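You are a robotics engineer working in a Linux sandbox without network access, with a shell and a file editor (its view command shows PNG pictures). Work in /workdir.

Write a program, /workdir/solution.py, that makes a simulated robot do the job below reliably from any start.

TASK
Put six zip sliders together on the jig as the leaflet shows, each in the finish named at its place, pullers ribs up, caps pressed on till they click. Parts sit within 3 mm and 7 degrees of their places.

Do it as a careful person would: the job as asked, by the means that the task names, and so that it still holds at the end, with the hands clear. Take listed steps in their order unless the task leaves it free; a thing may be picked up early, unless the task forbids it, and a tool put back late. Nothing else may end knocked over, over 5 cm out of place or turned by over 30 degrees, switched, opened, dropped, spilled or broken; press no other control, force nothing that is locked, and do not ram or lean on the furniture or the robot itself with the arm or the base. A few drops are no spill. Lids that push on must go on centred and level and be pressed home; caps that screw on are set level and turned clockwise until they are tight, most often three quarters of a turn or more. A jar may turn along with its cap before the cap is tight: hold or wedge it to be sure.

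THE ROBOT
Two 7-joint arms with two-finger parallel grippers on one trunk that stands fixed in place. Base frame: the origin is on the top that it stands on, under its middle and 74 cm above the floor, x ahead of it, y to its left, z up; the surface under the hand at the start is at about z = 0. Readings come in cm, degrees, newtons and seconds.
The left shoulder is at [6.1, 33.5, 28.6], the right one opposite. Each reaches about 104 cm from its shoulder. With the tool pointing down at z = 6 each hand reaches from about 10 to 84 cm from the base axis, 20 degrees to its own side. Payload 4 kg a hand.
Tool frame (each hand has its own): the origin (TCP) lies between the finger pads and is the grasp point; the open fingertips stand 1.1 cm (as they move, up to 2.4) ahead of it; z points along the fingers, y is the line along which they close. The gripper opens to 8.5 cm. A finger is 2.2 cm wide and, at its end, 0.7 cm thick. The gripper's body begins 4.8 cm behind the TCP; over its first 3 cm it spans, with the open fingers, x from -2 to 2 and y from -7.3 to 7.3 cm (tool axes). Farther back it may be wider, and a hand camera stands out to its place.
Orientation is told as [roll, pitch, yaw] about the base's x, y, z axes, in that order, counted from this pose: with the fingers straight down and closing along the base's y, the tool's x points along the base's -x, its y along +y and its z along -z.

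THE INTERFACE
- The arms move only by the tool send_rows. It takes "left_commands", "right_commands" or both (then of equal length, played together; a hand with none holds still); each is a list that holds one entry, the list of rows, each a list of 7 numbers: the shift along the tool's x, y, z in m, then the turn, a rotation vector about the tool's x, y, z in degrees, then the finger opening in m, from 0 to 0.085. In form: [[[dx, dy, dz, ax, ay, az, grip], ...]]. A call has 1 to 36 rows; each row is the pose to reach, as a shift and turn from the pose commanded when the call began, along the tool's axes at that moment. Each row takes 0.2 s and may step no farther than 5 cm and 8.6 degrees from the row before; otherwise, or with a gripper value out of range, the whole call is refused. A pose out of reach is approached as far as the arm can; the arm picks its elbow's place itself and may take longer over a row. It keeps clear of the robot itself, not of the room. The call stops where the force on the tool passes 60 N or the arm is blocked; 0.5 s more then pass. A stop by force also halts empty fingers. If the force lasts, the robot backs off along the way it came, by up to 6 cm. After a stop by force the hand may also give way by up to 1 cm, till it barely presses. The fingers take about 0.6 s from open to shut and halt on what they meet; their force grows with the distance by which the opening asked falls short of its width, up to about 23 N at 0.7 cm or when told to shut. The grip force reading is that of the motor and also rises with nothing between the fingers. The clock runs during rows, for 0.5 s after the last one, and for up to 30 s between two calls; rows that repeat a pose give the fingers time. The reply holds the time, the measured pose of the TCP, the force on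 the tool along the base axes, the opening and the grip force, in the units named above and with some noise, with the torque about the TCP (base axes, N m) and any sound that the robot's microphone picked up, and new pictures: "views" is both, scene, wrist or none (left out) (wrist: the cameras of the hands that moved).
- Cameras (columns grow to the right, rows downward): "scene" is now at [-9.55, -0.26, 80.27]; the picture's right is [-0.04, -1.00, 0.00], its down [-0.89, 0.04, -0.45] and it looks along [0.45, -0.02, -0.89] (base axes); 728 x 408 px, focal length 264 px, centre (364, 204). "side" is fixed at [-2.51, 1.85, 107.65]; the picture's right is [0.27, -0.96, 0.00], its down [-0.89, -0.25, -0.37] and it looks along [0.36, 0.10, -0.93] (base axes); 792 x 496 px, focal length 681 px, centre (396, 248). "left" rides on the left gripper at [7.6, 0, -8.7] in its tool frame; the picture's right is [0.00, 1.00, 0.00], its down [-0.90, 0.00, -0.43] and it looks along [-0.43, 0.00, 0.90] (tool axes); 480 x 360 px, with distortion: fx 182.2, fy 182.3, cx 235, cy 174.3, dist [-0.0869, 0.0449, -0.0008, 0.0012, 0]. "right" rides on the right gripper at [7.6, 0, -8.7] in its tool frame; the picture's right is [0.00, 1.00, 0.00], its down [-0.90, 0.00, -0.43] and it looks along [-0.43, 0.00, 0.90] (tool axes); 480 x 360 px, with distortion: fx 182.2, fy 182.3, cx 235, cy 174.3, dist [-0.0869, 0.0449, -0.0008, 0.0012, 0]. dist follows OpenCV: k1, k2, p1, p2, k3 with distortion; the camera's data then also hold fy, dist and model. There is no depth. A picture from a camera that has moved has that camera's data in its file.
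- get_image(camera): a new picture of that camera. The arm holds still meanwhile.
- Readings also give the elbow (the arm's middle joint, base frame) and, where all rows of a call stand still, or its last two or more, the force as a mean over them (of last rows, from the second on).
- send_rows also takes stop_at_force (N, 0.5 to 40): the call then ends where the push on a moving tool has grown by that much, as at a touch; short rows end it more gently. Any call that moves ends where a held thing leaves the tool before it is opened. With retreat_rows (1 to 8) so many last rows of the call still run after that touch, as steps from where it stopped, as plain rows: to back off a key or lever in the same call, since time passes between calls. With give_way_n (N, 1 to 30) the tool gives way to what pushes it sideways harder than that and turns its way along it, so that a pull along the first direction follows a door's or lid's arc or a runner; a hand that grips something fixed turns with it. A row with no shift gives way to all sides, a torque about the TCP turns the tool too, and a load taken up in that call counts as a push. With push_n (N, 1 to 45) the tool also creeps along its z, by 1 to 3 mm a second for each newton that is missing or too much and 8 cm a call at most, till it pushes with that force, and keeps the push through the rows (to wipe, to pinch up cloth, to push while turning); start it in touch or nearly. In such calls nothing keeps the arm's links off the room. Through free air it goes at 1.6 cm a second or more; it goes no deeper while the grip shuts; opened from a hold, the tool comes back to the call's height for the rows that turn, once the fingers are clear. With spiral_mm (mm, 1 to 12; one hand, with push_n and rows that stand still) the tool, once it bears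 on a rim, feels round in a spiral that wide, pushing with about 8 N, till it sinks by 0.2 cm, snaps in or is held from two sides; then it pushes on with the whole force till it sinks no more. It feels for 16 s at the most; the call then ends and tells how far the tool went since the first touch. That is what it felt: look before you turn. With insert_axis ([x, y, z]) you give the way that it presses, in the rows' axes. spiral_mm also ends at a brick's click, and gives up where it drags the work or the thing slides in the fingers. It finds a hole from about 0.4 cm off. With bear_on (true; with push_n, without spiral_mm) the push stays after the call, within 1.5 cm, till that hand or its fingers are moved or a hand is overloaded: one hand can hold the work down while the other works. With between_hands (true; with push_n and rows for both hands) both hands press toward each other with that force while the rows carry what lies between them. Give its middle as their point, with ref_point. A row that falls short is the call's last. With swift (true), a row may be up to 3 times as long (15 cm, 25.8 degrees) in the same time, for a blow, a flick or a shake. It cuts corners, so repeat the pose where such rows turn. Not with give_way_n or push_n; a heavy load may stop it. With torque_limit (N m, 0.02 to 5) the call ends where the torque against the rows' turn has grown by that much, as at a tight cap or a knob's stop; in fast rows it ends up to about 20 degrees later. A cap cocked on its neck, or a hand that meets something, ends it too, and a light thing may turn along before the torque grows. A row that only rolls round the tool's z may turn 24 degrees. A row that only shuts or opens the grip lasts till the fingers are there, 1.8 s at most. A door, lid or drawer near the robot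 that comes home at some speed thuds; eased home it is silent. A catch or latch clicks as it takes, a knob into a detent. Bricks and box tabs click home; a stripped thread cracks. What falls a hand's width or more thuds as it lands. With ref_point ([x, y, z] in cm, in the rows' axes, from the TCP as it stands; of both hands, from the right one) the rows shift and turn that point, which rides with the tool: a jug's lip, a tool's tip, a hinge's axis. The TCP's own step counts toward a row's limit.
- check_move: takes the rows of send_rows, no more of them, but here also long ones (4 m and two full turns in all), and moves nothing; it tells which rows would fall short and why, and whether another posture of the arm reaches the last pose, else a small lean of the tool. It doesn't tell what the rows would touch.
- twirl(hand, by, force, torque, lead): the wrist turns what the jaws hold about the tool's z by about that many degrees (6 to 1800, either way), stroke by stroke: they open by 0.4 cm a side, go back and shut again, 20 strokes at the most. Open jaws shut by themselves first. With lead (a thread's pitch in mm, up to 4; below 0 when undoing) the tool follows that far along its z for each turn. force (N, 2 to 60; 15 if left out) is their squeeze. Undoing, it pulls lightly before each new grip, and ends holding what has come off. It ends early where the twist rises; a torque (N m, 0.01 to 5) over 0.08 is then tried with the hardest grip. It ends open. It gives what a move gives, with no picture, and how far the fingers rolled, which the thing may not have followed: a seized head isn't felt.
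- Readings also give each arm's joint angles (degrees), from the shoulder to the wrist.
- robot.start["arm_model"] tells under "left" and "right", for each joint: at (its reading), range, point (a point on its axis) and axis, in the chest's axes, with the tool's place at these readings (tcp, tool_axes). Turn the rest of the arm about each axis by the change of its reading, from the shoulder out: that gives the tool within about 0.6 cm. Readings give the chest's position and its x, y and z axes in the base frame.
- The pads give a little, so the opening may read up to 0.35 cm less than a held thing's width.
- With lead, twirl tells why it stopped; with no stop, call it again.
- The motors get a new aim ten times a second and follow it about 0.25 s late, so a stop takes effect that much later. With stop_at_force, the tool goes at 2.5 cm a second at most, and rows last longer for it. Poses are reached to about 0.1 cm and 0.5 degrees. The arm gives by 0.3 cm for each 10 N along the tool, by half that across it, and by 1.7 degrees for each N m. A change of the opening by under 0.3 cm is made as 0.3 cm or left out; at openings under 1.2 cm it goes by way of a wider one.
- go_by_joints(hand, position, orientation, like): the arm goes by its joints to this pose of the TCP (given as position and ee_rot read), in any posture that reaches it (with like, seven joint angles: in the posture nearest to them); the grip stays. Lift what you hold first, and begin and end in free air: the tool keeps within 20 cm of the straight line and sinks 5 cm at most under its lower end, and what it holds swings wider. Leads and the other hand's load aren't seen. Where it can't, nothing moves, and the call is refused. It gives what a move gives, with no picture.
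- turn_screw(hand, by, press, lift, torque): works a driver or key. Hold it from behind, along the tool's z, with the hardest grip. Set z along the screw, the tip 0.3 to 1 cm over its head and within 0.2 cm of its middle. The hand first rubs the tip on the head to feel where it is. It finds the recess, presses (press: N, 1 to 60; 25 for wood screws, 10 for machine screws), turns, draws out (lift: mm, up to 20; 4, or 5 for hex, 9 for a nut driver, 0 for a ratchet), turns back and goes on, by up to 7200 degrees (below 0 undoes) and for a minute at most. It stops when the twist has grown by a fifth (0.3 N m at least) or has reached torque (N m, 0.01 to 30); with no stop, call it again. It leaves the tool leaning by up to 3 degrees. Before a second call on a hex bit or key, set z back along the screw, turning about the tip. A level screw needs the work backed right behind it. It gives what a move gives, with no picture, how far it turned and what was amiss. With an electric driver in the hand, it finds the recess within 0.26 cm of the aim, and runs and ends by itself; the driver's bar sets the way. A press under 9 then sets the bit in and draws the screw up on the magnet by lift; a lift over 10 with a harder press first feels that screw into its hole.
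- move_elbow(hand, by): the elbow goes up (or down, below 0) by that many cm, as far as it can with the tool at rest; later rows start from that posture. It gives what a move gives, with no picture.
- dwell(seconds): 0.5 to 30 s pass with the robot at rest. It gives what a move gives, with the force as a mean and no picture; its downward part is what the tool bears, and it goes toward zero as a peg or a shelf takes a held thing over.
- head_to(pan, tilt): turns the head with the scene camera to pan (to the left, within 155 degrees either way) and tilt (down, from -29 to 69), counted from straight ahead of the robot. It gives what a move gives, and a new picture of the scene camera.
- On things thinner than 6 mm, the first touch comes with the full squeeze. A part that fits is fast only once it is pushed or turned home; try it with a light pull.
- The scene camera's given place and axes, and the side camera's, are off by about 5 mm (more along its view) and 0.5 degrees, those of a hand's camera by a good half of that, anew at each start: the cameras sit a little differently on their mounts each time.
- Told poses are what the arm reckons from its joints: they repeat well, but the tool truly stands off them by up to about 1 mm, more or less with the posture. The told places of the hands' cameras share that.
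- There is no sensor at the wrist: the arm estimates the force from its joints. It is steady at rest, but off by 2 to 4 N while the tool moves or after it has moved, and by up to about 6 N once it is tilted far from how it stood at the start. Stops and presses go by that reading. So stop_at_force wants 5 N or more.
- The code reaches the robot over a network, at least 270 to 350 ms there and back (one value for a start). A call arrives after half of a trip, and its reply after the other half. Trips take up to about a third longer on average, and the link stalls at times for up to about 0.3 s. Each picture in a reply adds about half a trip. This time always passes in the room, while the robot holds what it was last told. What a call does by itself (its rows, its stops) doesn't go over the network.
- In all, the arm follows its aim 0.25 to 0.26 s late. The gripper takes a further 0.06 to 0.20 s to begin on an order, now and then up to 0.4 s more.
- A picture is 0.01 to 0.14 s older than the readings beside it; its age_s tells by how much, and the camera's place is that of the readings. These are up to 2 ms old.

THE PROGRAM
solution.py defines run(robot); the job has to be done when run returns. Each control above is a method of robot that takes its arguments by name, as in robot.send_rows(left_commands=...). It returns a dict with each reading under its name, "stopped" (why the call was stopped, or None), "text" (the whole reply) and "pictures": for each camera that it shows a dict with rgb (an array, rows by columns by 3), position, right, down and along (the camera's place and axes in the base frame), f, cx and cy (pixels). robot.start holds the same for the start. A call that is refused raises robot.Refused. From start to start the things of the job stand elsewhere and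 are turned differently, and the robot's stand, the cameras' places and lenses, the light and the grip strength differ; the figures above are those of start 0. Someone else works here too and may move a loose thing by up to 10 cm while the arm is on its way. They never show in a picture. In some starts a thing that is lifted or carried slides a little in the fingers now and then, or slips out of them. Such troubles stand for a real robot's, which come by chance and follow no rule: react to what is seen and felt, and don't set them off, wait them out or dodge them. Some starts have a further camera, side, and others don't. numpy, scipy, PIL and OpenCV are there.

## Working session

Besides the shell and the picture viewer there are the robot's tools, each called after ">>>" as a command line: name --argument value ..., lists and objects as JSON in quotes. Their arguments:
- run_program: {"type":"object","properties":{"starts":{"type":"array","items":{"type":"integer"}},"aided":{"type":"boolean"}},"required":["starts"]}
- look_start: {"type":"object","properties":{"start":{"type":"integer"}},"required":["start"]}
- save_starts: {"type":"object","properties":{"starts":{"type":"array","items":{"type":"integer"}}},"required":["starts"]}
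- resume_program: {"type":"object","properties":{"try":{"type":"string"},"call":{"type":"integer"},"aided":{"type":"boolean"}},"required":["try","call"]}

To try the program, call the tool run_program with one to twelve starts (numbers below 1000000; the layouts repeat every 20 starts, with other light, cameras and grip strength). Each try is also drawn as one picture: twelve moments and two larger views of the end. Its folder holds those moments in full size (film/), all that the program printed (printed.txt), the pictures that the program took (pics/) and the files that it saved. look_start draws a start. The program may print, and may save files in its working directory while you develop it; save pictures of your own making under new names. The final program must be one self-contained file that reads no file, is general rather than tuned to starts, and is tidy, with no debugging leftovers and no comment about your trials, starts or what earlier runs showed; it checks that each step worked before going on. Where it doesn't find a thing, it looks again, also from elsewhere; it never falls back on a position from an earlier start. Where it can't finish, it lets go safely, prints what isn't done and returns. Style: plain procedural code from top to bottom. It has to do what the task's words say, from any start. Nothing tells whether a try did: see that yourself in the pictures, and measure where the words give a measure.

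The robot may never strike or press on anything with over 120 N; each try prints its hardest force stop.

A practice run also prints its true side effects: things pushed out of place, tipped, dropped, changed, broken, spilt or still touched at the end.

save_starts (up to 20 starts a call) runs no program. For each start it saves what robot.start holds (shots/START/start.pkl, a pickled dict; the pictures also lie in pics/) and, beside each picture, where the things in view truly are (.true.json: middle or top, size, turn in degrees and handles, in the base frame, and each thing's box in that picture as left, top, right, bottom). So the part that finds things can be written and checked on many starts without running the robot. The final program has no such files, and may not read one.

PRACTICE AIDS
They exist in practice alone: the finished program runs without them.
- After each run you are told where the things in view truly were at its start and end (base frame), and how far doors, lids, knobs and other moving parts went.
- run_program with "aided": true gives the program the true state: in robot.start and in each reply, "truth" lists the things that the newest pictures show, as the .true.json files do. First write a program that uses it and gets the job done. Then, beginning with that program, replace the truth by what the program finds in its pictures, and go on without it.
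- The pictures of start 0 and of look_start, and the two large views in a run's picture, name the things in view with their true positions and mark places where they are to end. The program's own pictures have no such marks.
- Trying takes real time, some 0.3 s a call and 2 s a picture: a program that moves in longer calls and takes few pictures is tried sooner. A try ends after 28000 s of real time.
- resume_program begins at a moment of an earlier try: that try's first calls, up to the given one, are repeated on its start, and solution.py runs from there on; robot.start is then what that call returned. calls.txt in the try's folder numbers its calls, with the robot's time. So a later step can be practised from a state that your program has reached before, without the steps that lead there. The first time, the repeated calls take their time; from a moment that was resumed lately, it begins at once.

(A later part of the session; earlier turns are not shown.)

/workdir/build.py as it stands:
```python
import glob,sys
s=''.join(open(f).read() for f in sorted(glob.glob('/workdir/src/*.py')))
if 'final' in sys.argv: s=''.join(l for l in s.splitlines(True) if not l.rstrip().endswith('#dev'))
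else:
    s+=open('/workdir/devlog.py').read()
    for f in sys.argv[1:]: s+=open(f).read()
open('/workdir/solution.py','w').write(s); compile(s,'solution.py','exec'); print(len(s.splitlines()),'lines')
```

```bash
cd /workdir && cat src/h_work.py
```

```text
# ---------------------------------------------------------------- taking, carrying and setting down

CARRY_GAP, CARRY_HEIGHT = 1.1, 3.15
PAD_GIVE = 0.05  # of each cm by which the hand aims below a thing that it presses on
TRIES_IN_A_ROW, MOST_TRIES = 8, 40
PECKS = ((0, 0), (0.2, 0), (-0.2, 0), (0, 0.15), (0, -0.15), (0.42, 0), (-0.42, 0))


def holds(job, plan):
    return plan.least < width(job, plan.hand) < plan.width + 0.35


def held_pose(job, hand):
    return tool_pose(job, hand) @ np.linalg.inv(job.held.grip)


def lower(job, hand, goal, force=10):
    """Brings a hand the last stretch to a pose, with a halt on the way that corrects its aim."""
    return (move(job, hand, [goal @ frame((0, 0, -0.9))], hold=1, stop_at_force=force)
            and move(job, hand, [goal], hold=1, step=0.5, stop_at_force=force))


def let_go(job, hand, opening):
    """Opens the fingers and draws them away."""
    if job.held is not None:
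        job.held.pose = held_pose(job, hand)
    move(job, hand, opening=opening, hold=3, touching=True)
    job.held = None
    move(job, hand, [job.aim[hand] @ frame((0, 0, -2.5))], step=1.0)


def take(job, part, plan):
    """Shuts a hand on a part, after a last look at it; gives False if it doesn't hold it."""
    hand, shape, middle, job.fresh = plan.hand, SHAPES[part.kind], middle_of(part), None
    view = photograph(job, hand, plan.pose @ frame((0, 0, -3.5)), plan.opening)
    check = fit(shape, part.pose, [view], (0.3, 0.3, 0.02, 0.001, 0.001, 5), cover(job, middle, part))
    moved = np.abs(apply(check.pose, shape.points) - apply(part.pose, shape.points)).max()
    print("  check", round(moved, 2), np.round(check.shares, 2))  #dev
    if (moved > 0.3 or check.shares[0] < 0.37) and not part.confirmed:
        part.confirmed = look_again(job, part, hand) and apart(middle_of(part), middle) < 0.3
        return False
    part.confirmed = False
    if lower(job, hand, plan.pose):
        if plan.pinch:
            move(job, hand, [shifted(plan.pose, z=-0.45)], step=0.2, touching=True)
        move(job, hand, opening=0.0, hold=4, touching=True)
        x, _, z = undo(plan.pose, tool_pose(job, hand)[:3, 3])
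        part.grip = plan.grip @ frame((x, 0, z))
        log_state(job, hand, "shut", part)  #dev
        if holds(job, plan):
            job.held = part
            return True
    part.failures, part.misses = part.failures + 1, part.misses + 1
    job.failed_grips.append(plan.pose)
    let_go(job, hand, plan.opening)
    look_again(job, part, hand)
    return False


def over_pullers(job, part, points):
    """At which of these points a puller that slips would come to lie on another loose one."""
    over = np.zeros(len(points), bool)
    for other in job.parts:
        if other is not part and part.kind == other.kind == "puller" and not other.seated:
            over |= (np.abs(undo(other.pose, points)[:, :2]) < (3.5, 2.4)).all(1)
    return over


def ways_across(job, start, end):
    """Lists of stops between two points: first those that keep off the holders and other pullers, and are short."""
    (_, first, _), (_, last, _) = undo(job.jig, [start, end])
    stops = [(LANE_X, last), (LANE_X, first), (RACK_X, last), (RACK_X, (first + last) / 2), *product((LANE_X, 9.0), (-19.5, 19.5))]
    stops = [apply(job.jig, (x, y, start[2] - PLATE_TOP)) for x, y in stops]

    def cost(way):
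        corners = [start, *way, (end[0], end[1], start[2])]
        points = np.vstack([along_line(np.array(a), np.array(b), 0.5) for a, b in zip(corners, corners[1:])])
        x, y, _ = undo(job.jig, points).T
        return len(x) + 10 * ((x > -4.6) & (x < 8) & (np.abs(y) < 17)).sum() + 20 * over_pullers(job, job.held, points).sum()

    return sorted((way for count in range(4) for way in permutations(stops, count)), key=cost)


def skim(job, plan, goal):
    """Poses that take the held part to above a goal, low and over level ground, where a slip does least harm."""
    hand, part, at = plan.hand, job.held, job.aim[plan.hand]
    middle = undo(part.grip, SHAPES[part.kind].middle)
    start, end = apply(at, middle), apply(goal, middle)
    points = np.vstack([undo(part.grip, SHAPES[part.kind].points[::3]), finger_points(plan.width + 0.35, plan.width)])
    height = np.maximum(cv2.dilate(obstacles(job, part).wide, np.ones((5, 5))) + CARRY_GAP, CARRY_HEIGHT)
    need = min(0.8, *room(job, hand, np.array([at, goal]))) - 0.3
    for way in ways_across(job, start, end)[:25]:
        for turning_leg in np.argsort(-np.linalg.norm(np.diff([start, *way, end], axis=0), axis=1)):
            axes = [(at if leg < turning_leg else goal)[:3, :3] for leg in range(len(way))]
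            poses = np.array([at] + path(job, hand, [frame(stop - turned @ middle, turned) for stop, turned in zip(way, axes)] + [goal], 1.8))
            poses[:, 2, 3] = ndimage.maximum_filter1d(poses[:, 2, 3] - headroom(job, height, poses, points), 5)
            if room(job, hand, poses).min() > need:
                return [poses[0], *poses, poses[-1]]
    return route(job, hand, goal)[:-1]


def still_held(job, plan, way=()):
    """Whether the hand still holds its part; if not, the part is looked for, a little way back along the hand's path."""
    part, at = job.held, tool_pose(job, plan.hand)
    if holds(job, plan):
        return True
    if len(way):
        at = way[max(np.argmin([np.linalg.norm(pose - at) for pose in way]) - 2, 0)]
    let_go(job, plan.hand, plan.opening)
    lose(job, part, apply(at, undo(part.grip, SHAPES[part.kind].middle)))
    return False


def put_down(job, plan, pose):
    """Lowers the held part the last stretch to a pose of the hand, lets go and looks at how it lies."""
    part = job.held
    move(job, plan.hand, [pose], hold=1, step=0.5, stop_at_force=8)
    log_state(job, plan.hand, "put down", part)  #dev
    let_go(job, plan.hand, plan.width + 1.0)
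    part.regrip = False
    part.stops.append(middle_of(part))
    look_again(job, part, plan.hand)


def carry(job, plan, goal):
    """Carries the held part to a pose of the hand; gives False if it was lost on the way, or had to be put back."""
    hand, way = plan.hand, []
    arrived = move(job, hand, [shifted(job.aim[hand], z=0.8)], step=0.4, touching=True, stop_at_force=14)
    if arrived and holds(job, plan):
        way = skim(job, plan, goal) + [goal]
        arrived = move(job, hand, way, hold=1)
        if not arrived and holds(job, plan):
            travel(job, hand, shifted(plan.pose, z=0.9))
    if not still_held(job, plan, way):
        return False
    if not arrived:
        job.held.failures += 1
        job.failed_grips.append(plan.pose)
        put_down(job, plan, plan.pose)
    return arrived


def puller_under(job, part):
    """The loose puller on which another one lies flat, if any."""
    for other in job.parts:
        x, y, z = undo(other.pose, part.pose[:3, 3])
        if part.kind == other.kind == "puller" and not other.seated and abs(x) < 1.7 and abs(y) < 1.0 and z > 0.12 and part.pose[2, 2] > 0.995:
            return other
    return None


def push_out(job, part, under):
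    """Pushes a puller along the one under it, till an end stands out far enough for a grip that doesn't take both."""
    maps, ways = obstacles(job, part), []
    for side, yaw, hand in product((1, -1), (0, 180), HANDS):
        way = side * unit(part.pose[:3, 0] * (1, 1, 0))
        shift = way * (2.2 - (middle_of(part) - middle_of(under)) @ way)
        top = hand_at(middle_of(part) + (0, 0, 0.14 + tip_depth(0.0)), heading(way) + yaw)
        stroke = np.array([shifted(top, *(-4.8 * way)), shifted(top, *(shift - 4.1 * way))])
        blocked = headroom(job, maps.tight, stroke, finger_points(0.35, 0.0)).min() < 0.1
        cost = strain(job, hand, np.array([*stroke, shifted(top, *(5 * way))])).max() + np.linalg.norm(shift) + 100 * blocked
        ways.append((cost, hand, top, stroke, shift))
    cost, hand, top, (start, end), shift = min(ways, key=lambda way: way[0])
    print("  PUSH", hand, round(cost, 1), np.round(shift, 1))  #dev
    if cost < 100 and travel(job, hand, shifted(top, z=2.0), 0.0, hold=3):
        move(job, hand, [shifted(top, z=-0.2)], hold=2, step=0.3, touching=True)
        level = tool_pose(job, hand)[2, 3] - top[2, 3] - 0.19
        log_state(job, hand, "felt %.2f" % (level + 0.19), None)  #dev
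        move(job, hand, [shifted(top, z=1.0), shifted(start, z=1.0)], hold=1, step=1.0)
        if lower(job, hand, shifted(start, z=level)):
            log_state(job, hand, "at start", None)  #dev
            move(job, hand, [shifted(end, z=level)], hold=1, step=0.3, stop_at_force=10)
            log_state(job, hand, "pushed", None)  #dev
        move(job, hand, [shifted(start, z=1.0)], step=1.0)
        part.pose = shifted(part.pose, *shift)
    look_again(job, part, hand)


# ---------------------------------------------------------------- assembling

def off_seat(place, part):
    """How far a part is from its seat: along the holder, across it, upward, and in degrees."""
    seat = seat_of(place, part.kind)
    ends = np.array([(0.0, 0, 0)] if part.kind == "cap" else [(-1.5, 0, 0), (1.5, 0, 0)])
    x, y, z = np.abs(undo(seat, apply(part.pose, SHAPES[part.kind].middle + ends)) - SHAPES[part.kind].middle - ends).max(0)
    turned = angle_between(part.pose[:3, 0], seat[:3, 0])
    return np.array([x, y, z, max(min(turned, 180 - turned) if part.kind == "cap" else turned, angle_between(part.pose[:3, 2], seat[:3, 2]))])


def sits_well(place, part, leeway=0.0):
    """Whether a body or a puller lies at its seat, truly enough for the next part to go on."""
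    limits = np.array((0.17, 0.17, 0.1, 4) if part.kind == "body" else (0.15, 0.14, 0.23, 4.2))
    return (off_seat(place, part) < limits + np.array((1, 1, 1, 25)) * min(leeway + 0.03 * part.failures, 0.11)).all()


def seat_part(job, place, part):
    part.seated, place.parts[part.kind] = True, part
    note_supports(job)


def unseat_part(job, place, kind):
    part = place.parts.pop(kind)
    part.seated, part.failures = False, part.failures + 1
    note_supports(job)


def measure_place(job, place):
    """Measures a holder and the parts on it in the latest views; a part that has left its seat counts as loose again."""
    views, offset = job.look.views, float(np.clip(place.y, HOLDER_YS[-2], HOLDER_YS[1]))
    found = fit(HOLDERS, job.jig @ frame((0, offset, 0)), views, (0.3, 0.3, 0.001, 0.001, 0.001, 0.001), cover(job, place.holder[:3, 3]))
    place.holder, place.hand = found.pose @ frame((0, place.y - offset, 0)), job.look.hand
    print("  holder", np.round(undo(job.jig, place.holder[:3, 3]) - (0, place.y, 0), 2), np.round(found.shares, 2))  #dev
    well = True
    for kind, part in list(place.parts.items()):
        if well:
            found = fit_at_seat(job, place, kind, views, part)
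            part.pose = found.pose
            well = np.mean(found.shares) > 0.3 and sits_well(place, part, 0.07)
        if not well:
            unseat_part(job, place, kind)
    return well


def slide_body(job, part, plan, place):
    """Slides the held body along the plate onto its holder's tongue, up to the stop."""
    hand, way = plan.hand, place.holder[:3, 0]
    home = seat_of(place, "body") @ part.grip
    home[2, 3] = job.aim[hand][2, 3] - 0.08
    left = (home[:3, 3] - job.aim[hand][:3, 3]) @ way
    move(job, hand, [shifted(home, *(-way * left))], hold=1, step=0.4, touching=True)
    log_state(job, hand, "lined up", part)  #dev
    move(job, hand, [shifted(home, *(way * 0.22))], hold=2, step=0.4, touching=True, stop_at_force=16)
    short = (home[:3, 3] - tool_pose(job, hand)[:3, 3]) @ way
    log_state(job, hand, "slid short %.2f" % short, part)  #dev
    back = left - short if short > 0.5 else 0.0
    move(job, hand, [shifted(tool_pose(job, hand), *(-way * back))], hold=1, step=0.4, touching=True)
    let_go(job, hand, 3.0)
    return True


def centre_puller(job, place, hand):
    """Pinches a body and its puller together by their sides: a puller that lies off to one side would block the cap."""
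    poses = [seat_of(place, "body") @ shifted(way.grip, x=0.25, z=0.45) for way in fitting_grips("body")]
    pose = max(poses, key=lambda pose: pose[:3, 0] @ job.aim[hand][:3, 0])
    move(job, hand, [shifted(pose, z=2.0)], hold=1)
    if move(job, hand, [pose], hold=1, step=0.5, stop_at_force=10):
        move(job, hand, opening=1.3, hold=4, touching=True)
        log_state(job, hand, "centred", None)  #dev
    let_go(job, hand, 2.8)


def lay_puller(job, part, plan, place):
    """Lays the held puller with its crossbar between the body's lugs and its tail in the holder's cradle."""
    hand, seat = plan.hand, seat_of(place, "puller")
    if not carry(job, plan, shifted(seat, z=1.3) @ part.grip):
        return False
    goal = shifted(seat @ part.grip, z=0.04)
    move(job, hand, [shifted(goal, z=0.7)], hold=1, step=0.5)
    if not still_held(job, plan):
        return False
    move(job, hand, [goal], hold=1, step=0.3, touching=True, stop_at_force=8)
    log_state(job, hand, "laid", part)  #dev
    let_go(job, hand, 2.8)
    centre_puller(job, place, hand)
    return True


def set_cap(job, part, plan, place):
    """Sets the held cap over the body's lugs, feeling about till it sinks over them; else stands it before the holder."""
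    hand, seat = plan.hand, seat_of(place, "cap")
    before = seat @ frame((LANE_X - SEAT["cap"][0], 0, 0)) @ part.grip
    if not carry(job, plan, shifted(before, z=0.3)):
        return False
    move(job, hand, [shifted(before, z=1.0), shifted(seat @ part.grip, z=1.0)], step=1.0)
    for x, y in PECKS:
        goal = seat @ frame((x, y, 0)) @ part.grip
        move(job, hand, [shifted(goal, z=0.75)], hold=1)
        if not still_held(job, plan):
            return False
        move(job, hand, [shifted(goal, z=0.7)], hold=1)
        move(job, hand, [shifted(goal, z=0.05)], hold=2, step=0.2, touching=True)
        height = tool_pose(job, hand)[2, 3] - goal[2, 3]
        log_state(job, hand, "set %s %.2f" % ((x, y), height), part)  #dev
        if height < 0.475:
            # Fingers that open while they still bear on the cap can make it catch before it is down.
            move(job, hand, [shifted(tool_pose(job, hand), z=np.clip(0.42 - height, 0.03, 0.17))], hold=1, touching=True)
            let_go(job, hand, 2.2)
            return True
        move(job, hand, [shifted(goal, z=1.0)], touching=True)
    cap_failed(job, part, place)
    move(job, hand, [shifted(before, z=1.0), shifted(before, z=-0.2)], step=1.0)
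    if still_held(job, plan):
        put_down(job, plan, shifted(before, z=0.04 - SEAT["cap"][2]))
    return False


def cap_failed(job, part, place):
    """Has the place measured anew; after every second failure its puller, which may be in the way, is laid anew too."""
    part.failures, place.hand, place.cap_failures = part.failures + 1, None, place.cap_failures + 1
    if place.cap_failures % 2 == 0:
        place.parts["puller"].regrip = True
        unseat_part(job, place, "puller")


def push_cap(job, hand, top):
    """Presses with the shut fingertips, ever harder; gives whether the cap clicked down, and how high it stands then."""
    move(job, hand, [shifted(top, z=1.5)], opening=0.0, hold=4)
    caught_early, heights = job.clicked, []
    for depth in (0.1, 0.45, 0.7, 0.95, 1.2, 1.5):
        moved = move(job, hand, [shifted(top, z=-depth)], hold=2, step=0.3, touching=True)
        height = tool_pose(job, hand)[2, 3] - top[2, 3] + PAD_GIVE * depth
        heights.append(height)
        log_state(job, hand, "press %.2f: %.2f" % (depth, height), None)  #dev
        sank = job.clicked and not caught_early and heights[0] - height > 0.035
        down = (job.clicked or depth == 1.5) and -0.2 < height < (0.2 if sank else 0.09)
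        if down or not moved or not -0.2 < height < 0.5:
            break
    move(job, hand, [shifted(top, z=2.5)], step=1.0)
    return down, height


def ease_cap(job, hand, top):
    """Pulls at a cap that has caught before it was down, till it pops free, and sets it back."""
    grip = shifted(top, z=-0.38)
    move(job, hand, [shifted(grip, z=1.5)], opening=2.2, hold=3)
    move(job, hand, [grip], hold=1, step=0.4, touching=True)
    move(job, hand, opening=0.0, hold=4, touching=True)
    for lift in (0.3, 0.45, 0.6, 0.75, 0.9):
        if job.clicked:
            move(job, hand, [shifted(grip, z=lift)], hold=1, step=0.2, touching=True)
            log_state(job, hand, "pull %.2f: %.2f" % (lift, tool_pose(job, hand)[2, 3] - grip[2, 3]), None)  #dev
    move(job, hand, [shifted(grip, z=0.1)], hold=2, step=0.2, touching=True)
    log_state(job, hand, "set back %.2f" % (tool_pose(job, hand)[2, 3] - grip[2, 3]), None)  #dev
    move(job, hand, [shifted(tool_pose(job, hand), z=0.15)], hold=1, touching=True)
    let_go(job, hand, 2.2)


def nudge_home(job, place, hand):
    """Pushes a finished slider by its cap to the holder's stop: setting the cap can draw it back a little."""
    _, y, _ = undo(place.holder, seat_of(place, "cap")[:3, 3])
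    start, end = (frame(apply(place.holder, (SEAT["cap"][0] - back, y, 1.4 + tip_depth(0.0))), job.aim[hand][:3, :3]) for back in (2.8, 2.05))
    if headroom(job, obstacles(job, None).tight, start[None], finger_points(0.35, 0.0))[0] > 0.1:
        move(job, hand, [shifted(start, z=1.5), start], hold=1, step=1.0)
        move(job, hand, [end], hold=1, step=0.25, touching=True)
        log_state(job, hand, "nudged %.2f" % undo(place.holder, tool_pose(job, hand)[:3, 3])[0], None)  #dev
        move(job, hand, [start, shifted(start, z=2.5)], step=1.0)


def press_cap(job, part, place, hand):
    """Presses home a cap that stands at its seat; one that won't click is looked at, to be set anew."""
    tops = np.array([seat_of(place, "cap") @ hand_at((0, 0, 0.83 + tip_depth(0.0)), yaw) for yaw in (0, 180)])
    near = tops[:, :3, 0] @ job.aim[hand][:3, 0] > 0
    top = tops[np.argmin(strain(job, hand, tops) - 50 * near)]
    if apart(job.aim[hand][:3, 3], top[:3, 3]) > 1.5:
        travel(job, hand, shifted(top, z=2.5))
    down, height = push_cap(job, hand, top)
    for _ in range(3):
        if job.clicked and not down:
            ease_cap(job, hand, top)
            down, height = push_cap(job, hand, top)
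    if down or (job.clicked and abs(height) < 0.25):
        part.pose = seat_of(place, "cap")
        seat_part(job, place, part)
        nudge_home(job, place, hand)
        return
    views = look_at(job, place.holder[:3, 3] + (-1, 0, 0), hand)
    found = identify(job, middle_of(part), views, ["cap"], part)
    log_found(job, "unpressed", middle_of(part), found)  #dev
    felt = height > -0.08
    if found or felt:
        update(job, part, found or fit_at_seat(job, place, "cap", views, part))
    part.regrip, part.confirmed = True, felt
    cap_failed(job, part, place)
    if not (found or felt):
        lose(job, part, middle_of(part))


def fit_on(job, part, plan, place):
    """Takes a part, fits it at its place and checks the outcome."""
    hand = plan.hand
    if part.kind != "body" and place.hand != hand:
        look_at(job, seat_of(place, "body")[:3, 3], hand)
    if (part.kind == "body" or place.hand != hand) and not measure_place(job, place):
        return
    if not take(job, part, plan) or not {"body": slide_body, "puller": lay_puller, "cap": set_cap}[part.kind](job, part, plan, place):
        return
    if part.kind == "cap":
        press_cap(job, part, place, hand)
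        return
    views = look_at(job, place.holder[:3, 3] + (-1, 0, 0), hand)
    found = fit_at_seat(job, place, part.kind, views, part)
    part.pose, part.flat, part.hand = found.pose, found.flat, hand
    if np.mean(found.shares) > 0.36 and measure_place(job, place) and sits_well(place, part):
        seat_part(job, place, part)
        return
    part.failures, place.hand = part.failures + 1, None
    part.regrip = part.failures % 2 == 0
    look_again(job, part, hand, views)


def on_the_plate(job, part):
    x, y, _ = undo(job.jig, middle_of(part))
    return PLATE[0] < x < PLATE[1] + 1 and abs(y) < PLATE[3]


def in_the_way(place, kind, part):
    """Whether a loose part lies where the hand and its load pass to fit a part of this kind."""
    if kind == "body" and apart(middle_of(part), apply(place.holder, (LANE_X, 0, 0))) < 4.3:
        return True
    x, y, _ = undo(place.holder, apply(part.pose, SHAPES[part.kind].points)).T
    return ((x > (-7.8 if kind == "body" else -3.4)) & (x < 4) & (np.abs(y) < (1.2 if kind == "cap" else 2.2))).any()


def effort(job, place, part, plan):
    """How much trouble and risk it is to bring this part to a place."""
    beside = middle_of(part) + job.jig[:3, 1] * (place.y - undo(job.jig, middle_of(part))[1])
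    passes = over_pullers(job, part, along_line(middle_of(part), beside, 0.5)).sum()
    return ((plan.cost if plan else 200) + 4 * part.failures - 30 * on_the_plate(job, part)
            + apart(middle_of(part), place.holder[:3, 3]) / 8 + 0.3 * passes)


def work_on(job, place, kind):
    """Does the next thing that it takes to get a part of the right finish onto its place."""
    loose = [part for part in job.parts if not part.seated]
    plans = [(plan_grip(job, part, place), part) for part in loose if part.kind == kind and part.finish == place.finish]
    if not plans:
        take_stock(job, survey(job))
        place.tries[kind] += 5
        return
    plan, part = min(plans, key=lambda pair: effort(job, place, pair[1], pair[0]))
    blockers = [other for other in loose if other is not part and other.misses < 5 and in_the_way(place, kind, other)]
    if blockers:
        part, farthest = blockers[0], max(job.places, key=lambda other: abs(other.y - place.y))
        plan = plan_grip(job, part, farthest, may_fit=False)
    log_plan(job, part, plan, place)  #dev
    may_stay = not blockers and not part.regrip and job.fresh is part and part.ribs != "down"
    if part.kind == "puller" and part.ribs is None and part.pose[2, 2] > 0.9:
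        look_for_ribs(job, part)
    elif may_stay and kind != "cap" and sits_well(place, part):
        seat_part(job, place, part)
    elif may_stay and kind == "cap" and (off_seat(place, part) < (0.2, 0.2, 0.7, 20)).all():
        press_cap(job, part, place, part.hand)
    elif place.tries[kind] == 1 and (plan is None or plan.cost > 20):
        place.tries[kind] += TRIES_IN_A_ROW
    elif part.misses > 2 and part.trust < 1.15 and not part.confirmed:
        job.false.append(middle_of(part))
        lose(job, part, middle_of(part))
    elif kind == "body" and not blockers and job.fresh is not part and sits_well(place, part, 0.11):
        look_again(job, part)
    elif plan is None:
        part.failures, part.misses, place.tries[kind] = part.failures + 1, part.misses + 1, place.tries[kind] + 3
        look_again(job, part)
    elif plan.stop is not None:
        if take(job, part, plan) and carry(job, plan, shifted(plan.stop, z=0.9)):
            put_down(job, plan, plan.stop)
    elif kind == "body" and (job.fresh is not part or part.hand != plan.hand):
        look_again(job, part, plan.hand)
    else:
        fit_on(job, part, plan, place)
```

```bash
cd /workdir && python build.py x7.py
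```

```text
1990 lines
```

>>> run_program --starts '[0,1,2,5,8,10]'

```text
start 0: the program ran to its end; ended at 495 s after 165 calls; force stops 0; side effects: none; picture: runs/040_start0/film.png
truly, at the start (base frame, cm): gold slider body middle [51.5, 31.7, 1.3], turned 59.0 degrees; gold slider puller middle [44.5, 11.2, 1.9], turned -93.0 degrees; black slider body middle [31.9, 42.3, 0.8], turned 123.0 degrees; black slider puller middle [44.5, -9.6, 1.9], turned -92.0 degrees; silver slider body middle [45.3, 35.2, 1.7], turned -96.0 degrees; silver slider puller middle [44.5, 16.6, 1.9], turned -88.0 degrees; black slider body middle [44.9, 27.1, 1.7], turned -39.0 degrees; black slider puller middle [44.5, 6.1, 1.9], turned -89.0 degrees; silver slider body middle [22.2, 34.7, 1.7], turned 118.0 degrees; silver slider puller middle [44.5, -4.2, 1.9], turned -87.0 degrees; gold slider body middle [39.6, 41.1, 0.8], turned -130.0 degrees; gold slider puller middle [44.5, 0.9, 1.9], turned -91.0 degrees; gold slider cap middle [43.6, -21.4, 1.3], turned -47.0 degrees; black slider cap middle [25.3, -28.1, 1.3], turned -160.0 degrees; silver slider cap middle [41.8, -30.6, 0.4], turned 96.0 degrees; black slider cap middle [39.8, -22.0, 1.3], turned -3.0 degrees
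truly, at the end (base frame, cm): gold slider body middle [51.5, 31.7, 1.3], turned 59.0 degrees; gold slider puller middle [43.6, 16.7, 1.9], turned -91.0 degrees; black slider body middle [31.9, 42.3, 0.8], turned 123.0 degrees; black slider puller middle [44.5, -9.6, 1.9], turned -92.0 degrees; silver slider body middle [45.3, 35.2, 1.7], turned -96.0 degrees; silver slider puller middle [44.6, 16.7, 2.2], turned -90.0 degrees; black slider body middle [44.9, 27.1, 1.7], turned -39.0 degrees; black slider puller middle [44.1, 6.4, 2.2], turned -121.0 degrees; silver slider body middle [22.2, 34.7, 1.7], turned 118.0 degrees; silver slider puller middle [44.5, -4.2, 1.9], turned -87.0 degrees; gold slider body middle [39.6, 41.1, 0.8], turned -130.0 degrees; gold slider puller middle [44.7, 6.2, 1.9], turned -117.0 degrees; gold slider cap middle [43.6, -21.4, 1.3], turned -47.0 degrees; black slider cap middle [25.3, -28.1, 1.3], turned -160.0 degrees; silver slider cap middle [41.8, -30.6, 0.4], turned 96.0 degrees; black slider cap middle [39.8, -22.0, 1.3], turned -3.0 degrees
Not done: the gold puller at place 1 from the left.
Not done: the gold cap at place 1 from the left.
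Not done: the black puller at place 2 from the left.
Not done: the black cap at place 2 from the left.
Not done: the silver puller at place 3 from the left.
Not done: the silver cap at place 3 from the left.
Not done: the black puller at place 4 from the left.
Not done: the black cap at place 4 from the left.
Not done: the silver puller at place 5 from the left.
Not done: the silver cap at place 5 from the left.
Not done: the gold puller at place 6 from the left.
Not done: the gold cap at place 6 from the left.

start 1: the program ran to its end; ended at 511 s after 174 calls; force stops 0; side effects: none; picture: runs/040_start1/film.png
truly, at the start (base frame, cm): gold slider body middle [18.6, 29.1, 1.7], turned 82.0 degrees; gold slider puller middle [39.5, 6.2, 1.9], turned -93.0 degrees; black slider body middle [29.0, 37.6, 0.8], turned -144.0 degrees; black slider puller middle [39.5, -14.6, 1.9], turned -92.0 degrees; silver slider body middle [22.3, 22.4, 1.7], turned -179.0 degrees; silver slider puller middle [39.5, 11.6, 1.9], turned -88.0 degrees; black slider body middle [38.4, 32.2, 1.5], turned 118.0 degrees; black slider puller middle [39.5, 1.1, 1.9], turned -89.0 degrees; silver slider body middle [26.6, 22.7, 1.7], turned 177.0 degrees; silver slider puller middle [39.5, -9.2, 1.9], turned -87.0 degrees; gold slider body middle [31.8, 28.5, 1.7], turned -105.0 degrees; gold slider puller middle [39.5, -4.1, 1.9], turned -91.0 degrees; gold slider cap middle [37.0, -24.1, 1.3], turned -83.0 degrees; black slider cap middle [15.0, -34.5, 0.4], turned -23.0 degrees; silver slider cap middle [30.1, -32.0, 1.3], turned 73.0 degrees; black slider cap middle [29.5, -24.1, 1.3], turned -79.0 degrees
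truly, at the end (base frame, cm): gold slider body middle [18.6, 29.1, 1.7], turned 82.0 degrees; gold slider puller middle [39.7, 6.4, 1.9], turned -89.0 degrees; black slider body middle [29.0, 37.6, 0.8], turned -144.0 degrees; black slider puller middle [39.5, -14.6, 1.9], turned -92.0 degrees; silver slider body middle [22.3, 22.4, 1.7], turned -179.0 degrees; silver slider puller middle [39.4, 11.6, 1.9], turned -89.0 degrees; black slider body middle [38.4, 32.2, 1.5], turned 118.0 degrees; black slider puller middle [37.1, 1.1, 1.7], turned -83.0 degrees; silver slider body middle [35.5, 23.4, 1.7], turned 168.0 degrees; silver slider puller middle [39.5, -9.2, 1.9], turned -87.0 degrees; gold slider body middle [31.8, 28.5, 1.7], turned -105.0 degrees; gold slider puller middle [39.5, -4.1, 1.9], turned -91.0 degrees; gold slider cap middle [37.0, -24.1, 1.3], turned -83.0 degrees; black slider cap middle [15.0, -34.5, 0.4], turned -23.0 degrees; silver slider cap middle [30.1, -32.0, 1.3], turned 73.0 degrees; black slider cap middle [29.5, -24.1, 1.3], turned -79.0 degrees
Not done: the gold puller at place 1 from the left.
Not done: the gold cap at place 1 from the left.
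Not done: the black puller at place 2 from the left.
Not done: the black cap at place 2 from the left.
Not done: the silver puller at place 3 from the left.
Not done: the silver cap at place 3 from the left.
Not done: the black puller at place 4 from the left.
Not done: the black cap at place 4 from the left.
Not done: the silver puller at place 5 from the left.
Not done: the silver cap at place 5 from the left.
Not done: the gold puller at place 6 from the left.
Not done: the gold cap at place 6 from the left.

start 2: the program ran to its end; ended at 503 s after 152 calls; force stops 0; side effects: none; picture: runs/040_start2/film.png
truly, at the start (base frame, cm): gold slider body middle [25.2, 18.6, 1.7], turned -144.0 degrees; gold slider puller middle [44.5, 1.2, 1.9], turned -93.0 degrees; black slider body middle [35.2, 22.2, 1.7], turned 145.0 degrees; black slider puller middle [44.5, -19.6, 1.9], turned -92.0 degrees; silver slider body middle [46.0, 25.2, 1.7], turned 35.0 degrees; silver slider puller middle [44.5, 6.6, 1.9], turned -88.0 degrees; black slider body middle [46.2, 18.1, 1.7], turned 68.0 degrees; black slider puller middle [44.5, -3.8, 1.9], turned -89.0 degrees; silver slider body middle [23.2, 27.7, 0.8], turned -100.0 degrees; silver slider puller middle [44.5, -14.1, 1.9], turned -87.0 degrees; gold slider body middle [38.3, 31.9, 0.8], turned 143.0 degrees; gold slider puller middle [44.5, -9.1, 1.9], turned -91.0 degrees; gold slider cap middle [42.0, -29.1, 1.3], turned -83.0 degrees; black slider cap middle [24.1, -39.0, 1.3], turned -153.0 degrees; silver slider cap middle [37.9, -38.4, 1.3], turned -22.0 degrees; black slider cap middle [32.4, -32.2, 1.3], turned 52.0 degrees
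truly, at the end (base frame, cm): gold slider body middle [25.2, 18.6, 1.7], turned -144.0 degrees; gold slider puller middle [44.7, 1.5, 2.2], turned -91.0 degrees; black slider body middle [35.2, 22.2, 1.7], turned 145.0 degrees; black slider puller middle [44.5, -19.6, 1.9], turned -92.0 degrees; silver slider body middle [46.0, 25.2, 1.7], turned 35.0 degrees; silver slider puller middle [44.5, 6.6, 1.9], turned -88.0 degrees; black slider body middle [46.2, 18.1, 1.7], turned 68.0 degrees; black slider puller middle [43.6, 1.7, 1.9], turned -97.0 degrees; silver slider body middle [23.2, 27.7, 0.8], turned -100.0 degrees; silver slider puller middle [44.5, -14.1, 1.9], turned -87.0 degrees; gold slider body middle [38.3, 31.9, 0.8], turned 143.0 degrees; gold slider puller middle [44.8, -9.0, 1.9], turned -90.0 degrees; gold slider cap middle [42.0, -29.1, 1.3], turned -83.0 degrees; black slider cap middle [24.1, -39.0, 1.3], turned -153.0 degrees; silver slider cap middle [37.9, -38.4, 1.3], turned -22.0 degrees; black slider cap middle [32.4, -32.2, 1.3], turned 52.0 degrees
Stopped early: RuntimeError('would search')
Traceback (most recent call last):
  File "solution.py", line 1889, in run
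    assemble(job)
    ~~~~~~~~^^^^^
  File "solution.py", line 1971, in assemble
    if plan is None or not take(job, a, plan): continue
                           ~~~~^^^^^^^^^^^^^^
  File "solution.py", line 1385, in take
    part.confirmed = look_again(job, part, hand) and apart(middle_of(part), middle) < 0.3
                     ~~~~~~~~~~^^^^^^^^^^^^^^^^^
  File "solution.py", line 1089, in look_again
    lose(job, part, middle_of(part))
    ~~~~^^^^^^^^^^^^^^^^^^^^^^^^^^^^
  File "solution.py", line 1074, in lose
    take_stock(job, survey(job), doubts)
    ~~~~~~~~~~^^^^^^^^^^^^^^^^^^^^^^^^^^
  File "solution.py", line 1953, in take_stock
    def take_stock(job, views, doubts=()): raise RuntimeError("would search")
                                           ^^^^^^^^^^^^^^^^^^^^^^^^^^^^^^^^^^
RuntimeError: would search
Not done: the gold puller at place 1 from the left.
Not done: the gold cap at place 1 from the left.
Not done: the black puller at place 2 from the left.
Not done: the black cap at place 2 from the left.
Not done: the silver puller at place 3 from the left.
Not done: the silver cap at place 3 from the left.
Not done: the black puller at place 4 from the left.
Not done: the black cap at place 4 from the left.
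Not done: the silver puller at place 5 from the left.
Not done: the silver cap at place 5 from the left.
Not done: the gold puller at place 6 from the left.
Not done: the gold cap at place 6 from the left.

start 5: the program ran to its end; ended at 489 s after 157 calls; force stops 0; side effects: none; picture: runs/040_start5/film.png
truly, at the start (base frame, cm): gold slider body middle [18.9, 29.2, 1.7], turned -162.0 degrees; gold slider puller middle [39.5, 16.2, 1.9], turned -93.0 degrees; black slider body middle [26.7, 47.0, 0.8], turned 1.0 degrees; black slider puller middle [39.5, -4.6, 1.9], turned -92.0 degrees; silver slider body middle [18.9, 43.1, 0.8], turned -73.0 degrees; silver slider puller middle [39.5, 21.6, 1.9], turned -88.0 degrees; black slider body middle [37.0, 31.1, 1.7], turned -92.0 degrees; black slider puller middle [39.5, 11.2, 1.9], turned -89.0 degrees; silver slider body middle [42.5, 38.3, 1.7], turned 4.0 degrees; silver slider puller middle [39.5, 0.9, 1.9], turned -87.0 degrees; gold slider body middle [34.4, 45.6, 0.8], turned 47.0 degrees; gold slider puller middle [39.5, 5.9, 1.9], turned -91.0 degrees; gold slider cap middle [32.6, -14.5, 1.3], turned 128.0 degrees; black slider cap middle [14.9, -24.9, 0.5], turned 14.0 degrees; silver slider cap middle [29.5, -20.3, 1.3], turned -93.0 degrees; black slider cap middle [26.9, -15.5, 1.3], turned 52.0 degrees
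truly, at the end (base frame, cm): gold slider body middle [18.9, 29.2, 1.7], turned -162.0 degrees; gold slider puller middle [39.8, 16.4, 2.2], turned -88.0 degrees; black slider body middle [26.7, 47.0, 0.8], turned 1.0 degrees; black slider puller middle [39.5, -4.6, 1.9], turned -92.0 degrees; silver slider body middle [18.9, 43.1, 0.8], turned -73.0 degrees; silver slider puller middle [39.5, 21.6, 1.9], turned -88.0 degrees; black slider body middle [37.0, 31.1, 1.7], turned -92.0 degrees; black slider puller middle [40.9, 16.4, 1.9], turned -88.0 degrees; silver slider body middle [42.5, 38.3, 1.7], turned 4.0 degrees; silver slider puller middle [39.8, 5.8, 1.9], turned -90.0 degrees; gold slider body middle [34.4, 45.6, 0.8], turned 47.0 degrees; gold slider puller middle [43.2, 11.6, 1.6], turned -89.0 degrees; gold slider cap middle [32.6, -14.5, 1.3], turned 128.0 degrees; black slider cap middle [14.9, -24.9, 0.5], turned 14.0 degrees; silver slider cap middle [29.5, -20.3, 1.3], turned -93.0 degrees; black slider cap middle [26.9, -15.5, 1.3], turned 52.0 degrees
Not done: the gold puller at place 1 from the left.
Not done: the gold cap at place 1 from the left.
Not done: the black puller at place 2 from the left.
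Not done: the black cap at place 2 from the left.
Not done: the silver puller at place 3 from the left.
Not done: the silver cap at place 3 from the left.
Not done: the black puller at place 4 from the left.
Not done: the black cap at place 4 from the left.
Not done: the silver puller at place 5 from the left.
Not done: the silver cap at place 5 from the left.
Not done: the gold puller at place 6 from the left.
Not done: the gold cap at place 6 from the left.

start 8: the program ran to its end; ended at 453 s after 152 calls; force stops 0; side effects: none; picture: runs/040_start8/film.png
truly, at the start (base frame, cm): gold slider body middle [40.1, 21.8, 1.7], turned -169.0 degrees; gold slider puller middle [39.5, 6.2, 1.9], turned -93.0 degrees; black slider body middle [29.7, 37.8, 0.8], turned -64.0 degrees; black slider puller middle [39.5, -14.6, 1.9], turned -92.0 degrees; silver slider body middle [37.0, 27.3, 1.7], turned -95.0 degrees; silver slider puller middle [39.5, 11.6, 1.9], turned -88.0 degrees; black slider body middle [16.8, 22.1, 1.7], turned -4.0 degrees; black slider puller middle [39.5, 1.2, 1.9], turned -89.0 degrees; silver slider body middle [24.0, 20.4, 1.7], turned 142.0 degrees; silver slider puller middle [39.5, -9.1, 1.9], turned -87.0 degrees; gold slider body middle [23.8, 37.6, 0.8], turned -3.0 degrees; gold slider puller middle [39.5, -4.1, 1.9], turned -91.0 degrees; gold slider cap middle [37.0, -24.1, 1.3], turned -83.0 degrees; black slider cap middle [19.2, -39.8, 0.4], turned -29.0 degrees; silver slider cap middle [32.2, -33.5, 1.3], turned -52.0 degrees; black slider cap middle [29.5, -24.1, 1.3], turned -79.0 degrees
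truly, at the end (base frame, cm): gold slider body middle [40.1, 21.8, 1.7], turned -169.0 degrees; gold slider puller middle [39.8, 6.3, 1.9], turned -90.0 degrees; black slider body middle [29.7, 37.8, 0.8], turned -64.0 degrees; black slider puller middle [39.8, -14.5, 2.2], turned -90.0 degrees; silver slider body middle [37.0, 27.3, 1.7], turned -95.0 degrees; silver slider puller middle [39.5, 11.6, 1.9], turned -88.0 degrees; black slider body middle [16.8, 22.1, 1.7], turned -4.0 degrees; black slider puller middle [39.5, 1.2, 1.9], turned -89.0 degrees; silver slider body middle [24.0, 20.4, 1.7], turned 142.0 degrees; silver slider puller middle [40.9, -14.4, 1.9], turned -88.0 degrees; gold slider body middle [23.8, 37.6, 0.8], turned -3.0 degrees; gold slider puller middle [39.5, -4.1, 1.9], turned -91.0 degrees; gold slider cap middle [37.0, -24.1, 1.3], turned -83.0 degrees; black slider cap middle [19.2, -39.8, 0.4], turned -29.0 degrees; silver slider cap middle [32.2, -33.5, 1.3], turned -52.0 degrees; black slider cap middle [29.5, -24.1, 1.3], turned -79.0 degrees
Stopped early: RuntimeError('would search')
Traceback (most recent call last):
  File "solution.py", line 1889, in run
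    assemble(job)
    ~~~~~~~~^^^^^
  File "solution.py", line 1971, in assemble
    if plan is None or not take(job, a, plan): continue
                           ~~~~^^^^^^^^^^^^^^
  File "solution.py", line 1385, in take
    part.confirmed = look_again(job, part, hand) and apart(middle_of(part), middle) < 0.3
                     ~~~~~~~~~~^^^^^^^^^^^^^^^^^
  File "solution.py", line 1089, in look_again
    lose(job, part, middle_of(part))
    ~~~~^^^^^^^^^^^^^^^^^^^^^^^^^^^^
  File "solution.py", line 1074, in lose
    take_stock(job, survey(job), doubts)
    ~~~~~~~~~~^^^^^^^^^^^^^^^^^^^^^^^^^^
  File "solution.py", line 1953, in take_stock
    def take_stock(job, views, doubts=()): raise RuntimeError("would search")
                                           ^^^^^^^^^^^^^^^^^^^^^^^^^^^^^^^^^^
RuntimeError: would search
Not done: the gold puller at place 1 from the left.
Not done: the gold cap at place 1 from the left.
Not done: the black puller at place 2 from the left.
Not done: the black cap at place 2 from the left.
Not done: the silver puller at place 3 from the left.
Not done: the silver cap at place 3 from the left.
Not done: the black puller at place 4 from the left.
Not done: the black cap at place 4 from the left.
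Not done: the silver puller at place 5 from the left.
Not done: the silver cap at place 5 from the left.
Not done: the gold puller at place 6 from the left.
Not done: the gold cap at place 6 from the left.

start 10: the program ran to its end; ended at 476 s after 170 calls; force stops 0; side effects: none; picture: runs/040_start10/film.png
truly, at the start (base frame, cm): gold slider body middle [20.9, 22.9, 0.8], turned -69.0 degrees; gold slider puller middle [44.5, -3.8, 1.9], turned -93.0 degrees; black slider body middle [31.6, 17.3, 1.7], turned -136.0 degrees; black slider puller middle [44.5, -24.6, 1.9], turned -92.0 degrees; silver slider body middle [34.4, 11.3, 1.7], turned -43.0 degrees; silver slider puller middle [44.5, 1.6, 1.9], turned -88.0 degrees; black slider body middle [43.1, 19.5, 1.7], turned -151.0 degrees; black slider puller middle [44.5, -8.9, 1.9], turned -89.0 degrees; silver slider body middle [49.0, 18.4, 1.7], turned 139.0 degrees; silver slider puller middle [44.5, -19.2, 1.9], turned -87.0 degrees; gold slider body middle [30.5, 26.1, 0.8], turned -57.0 degrees; gold slider puller middle [44.5, -14.1, 1.9], turned -91.0 degrees; gold slider cap middle [42.0, -34.1, 1.3], turned -83.0 degrees; black slider cap middle [21.5, -38.0, 1.3], turned -71.0 degrees; silver slider cap middle [32.4, -38.3, 1.3], turned -175.0 degrees; black slider cap middle [34.5, -34.1, 1.3], turned -79.0 degrees
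truly, at the end (base frame, cm): gold slider body middle [20.9, 22.9, 0.8], turned -69.0 degrees; gold slider puller middle [44.9, -3.7, 1.9], turned -89.0 degrees; black slider body middle [31.6, 17.3, 1.7], turned -136.0 degrees; black slider puller middle [44.5, -24.5, 2.1], turned -89.0 degrees; silver slider body middle [34.4, 11.3, 1.7], turned -43.0 degrees; silver slider puller middle [44.7, 1.4, 1.9], turned -90.0 degrees; black slider body middle [43.1, 19.5, 1.7], turned -151.0 degrees; black slider puller middle [43.4, -9.0, 1.9], turned -79.0 degrees; silver slider body middle [49.0, 18.4, 1.7], turned 139.0 degrees; silver slider puller middle [43.4, -24.6, 1.9], turned -88.0 degrees; gold slider body middle [30.5, 26.1, 0.8], turned -57.0 degrees; gold slider puller middle [44.5, -14.2, 1.9], turned -91.0 degrees; gold slider cap middle [42.0, -34.1, 1.3], turned -83.0 degrees; black slider cap middle [21.5, -38.0, 1.3], turned -71.0 degrees; silver slider cap middle [32.4, -38.3, 1.3], turned -175.0 degrees; black slider cap middle [34.5, -34.1, 1.3], turned -79.0 degrees
Not done: the gold puller at place 1 from the left.
Not done: the gold cap at place 1 from the left.
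Not done: the black puller at place 2 from the left.
Not done: the black cap at place 2 from the left.
Not done: the silver puller at place 3 from the left.
Not done: the silver cap at place 3 from the left.
Not done: the black puller at place 4 from the left.
Not done: the black cap at place 4 from the left.
Not done: the silver puller at place 5 from the left.
Not done: the silver cap at place 5 from the left.
Not done: the gold puller at place 6 from the left.
Not done: the gold cap at place 6 from the left.
```

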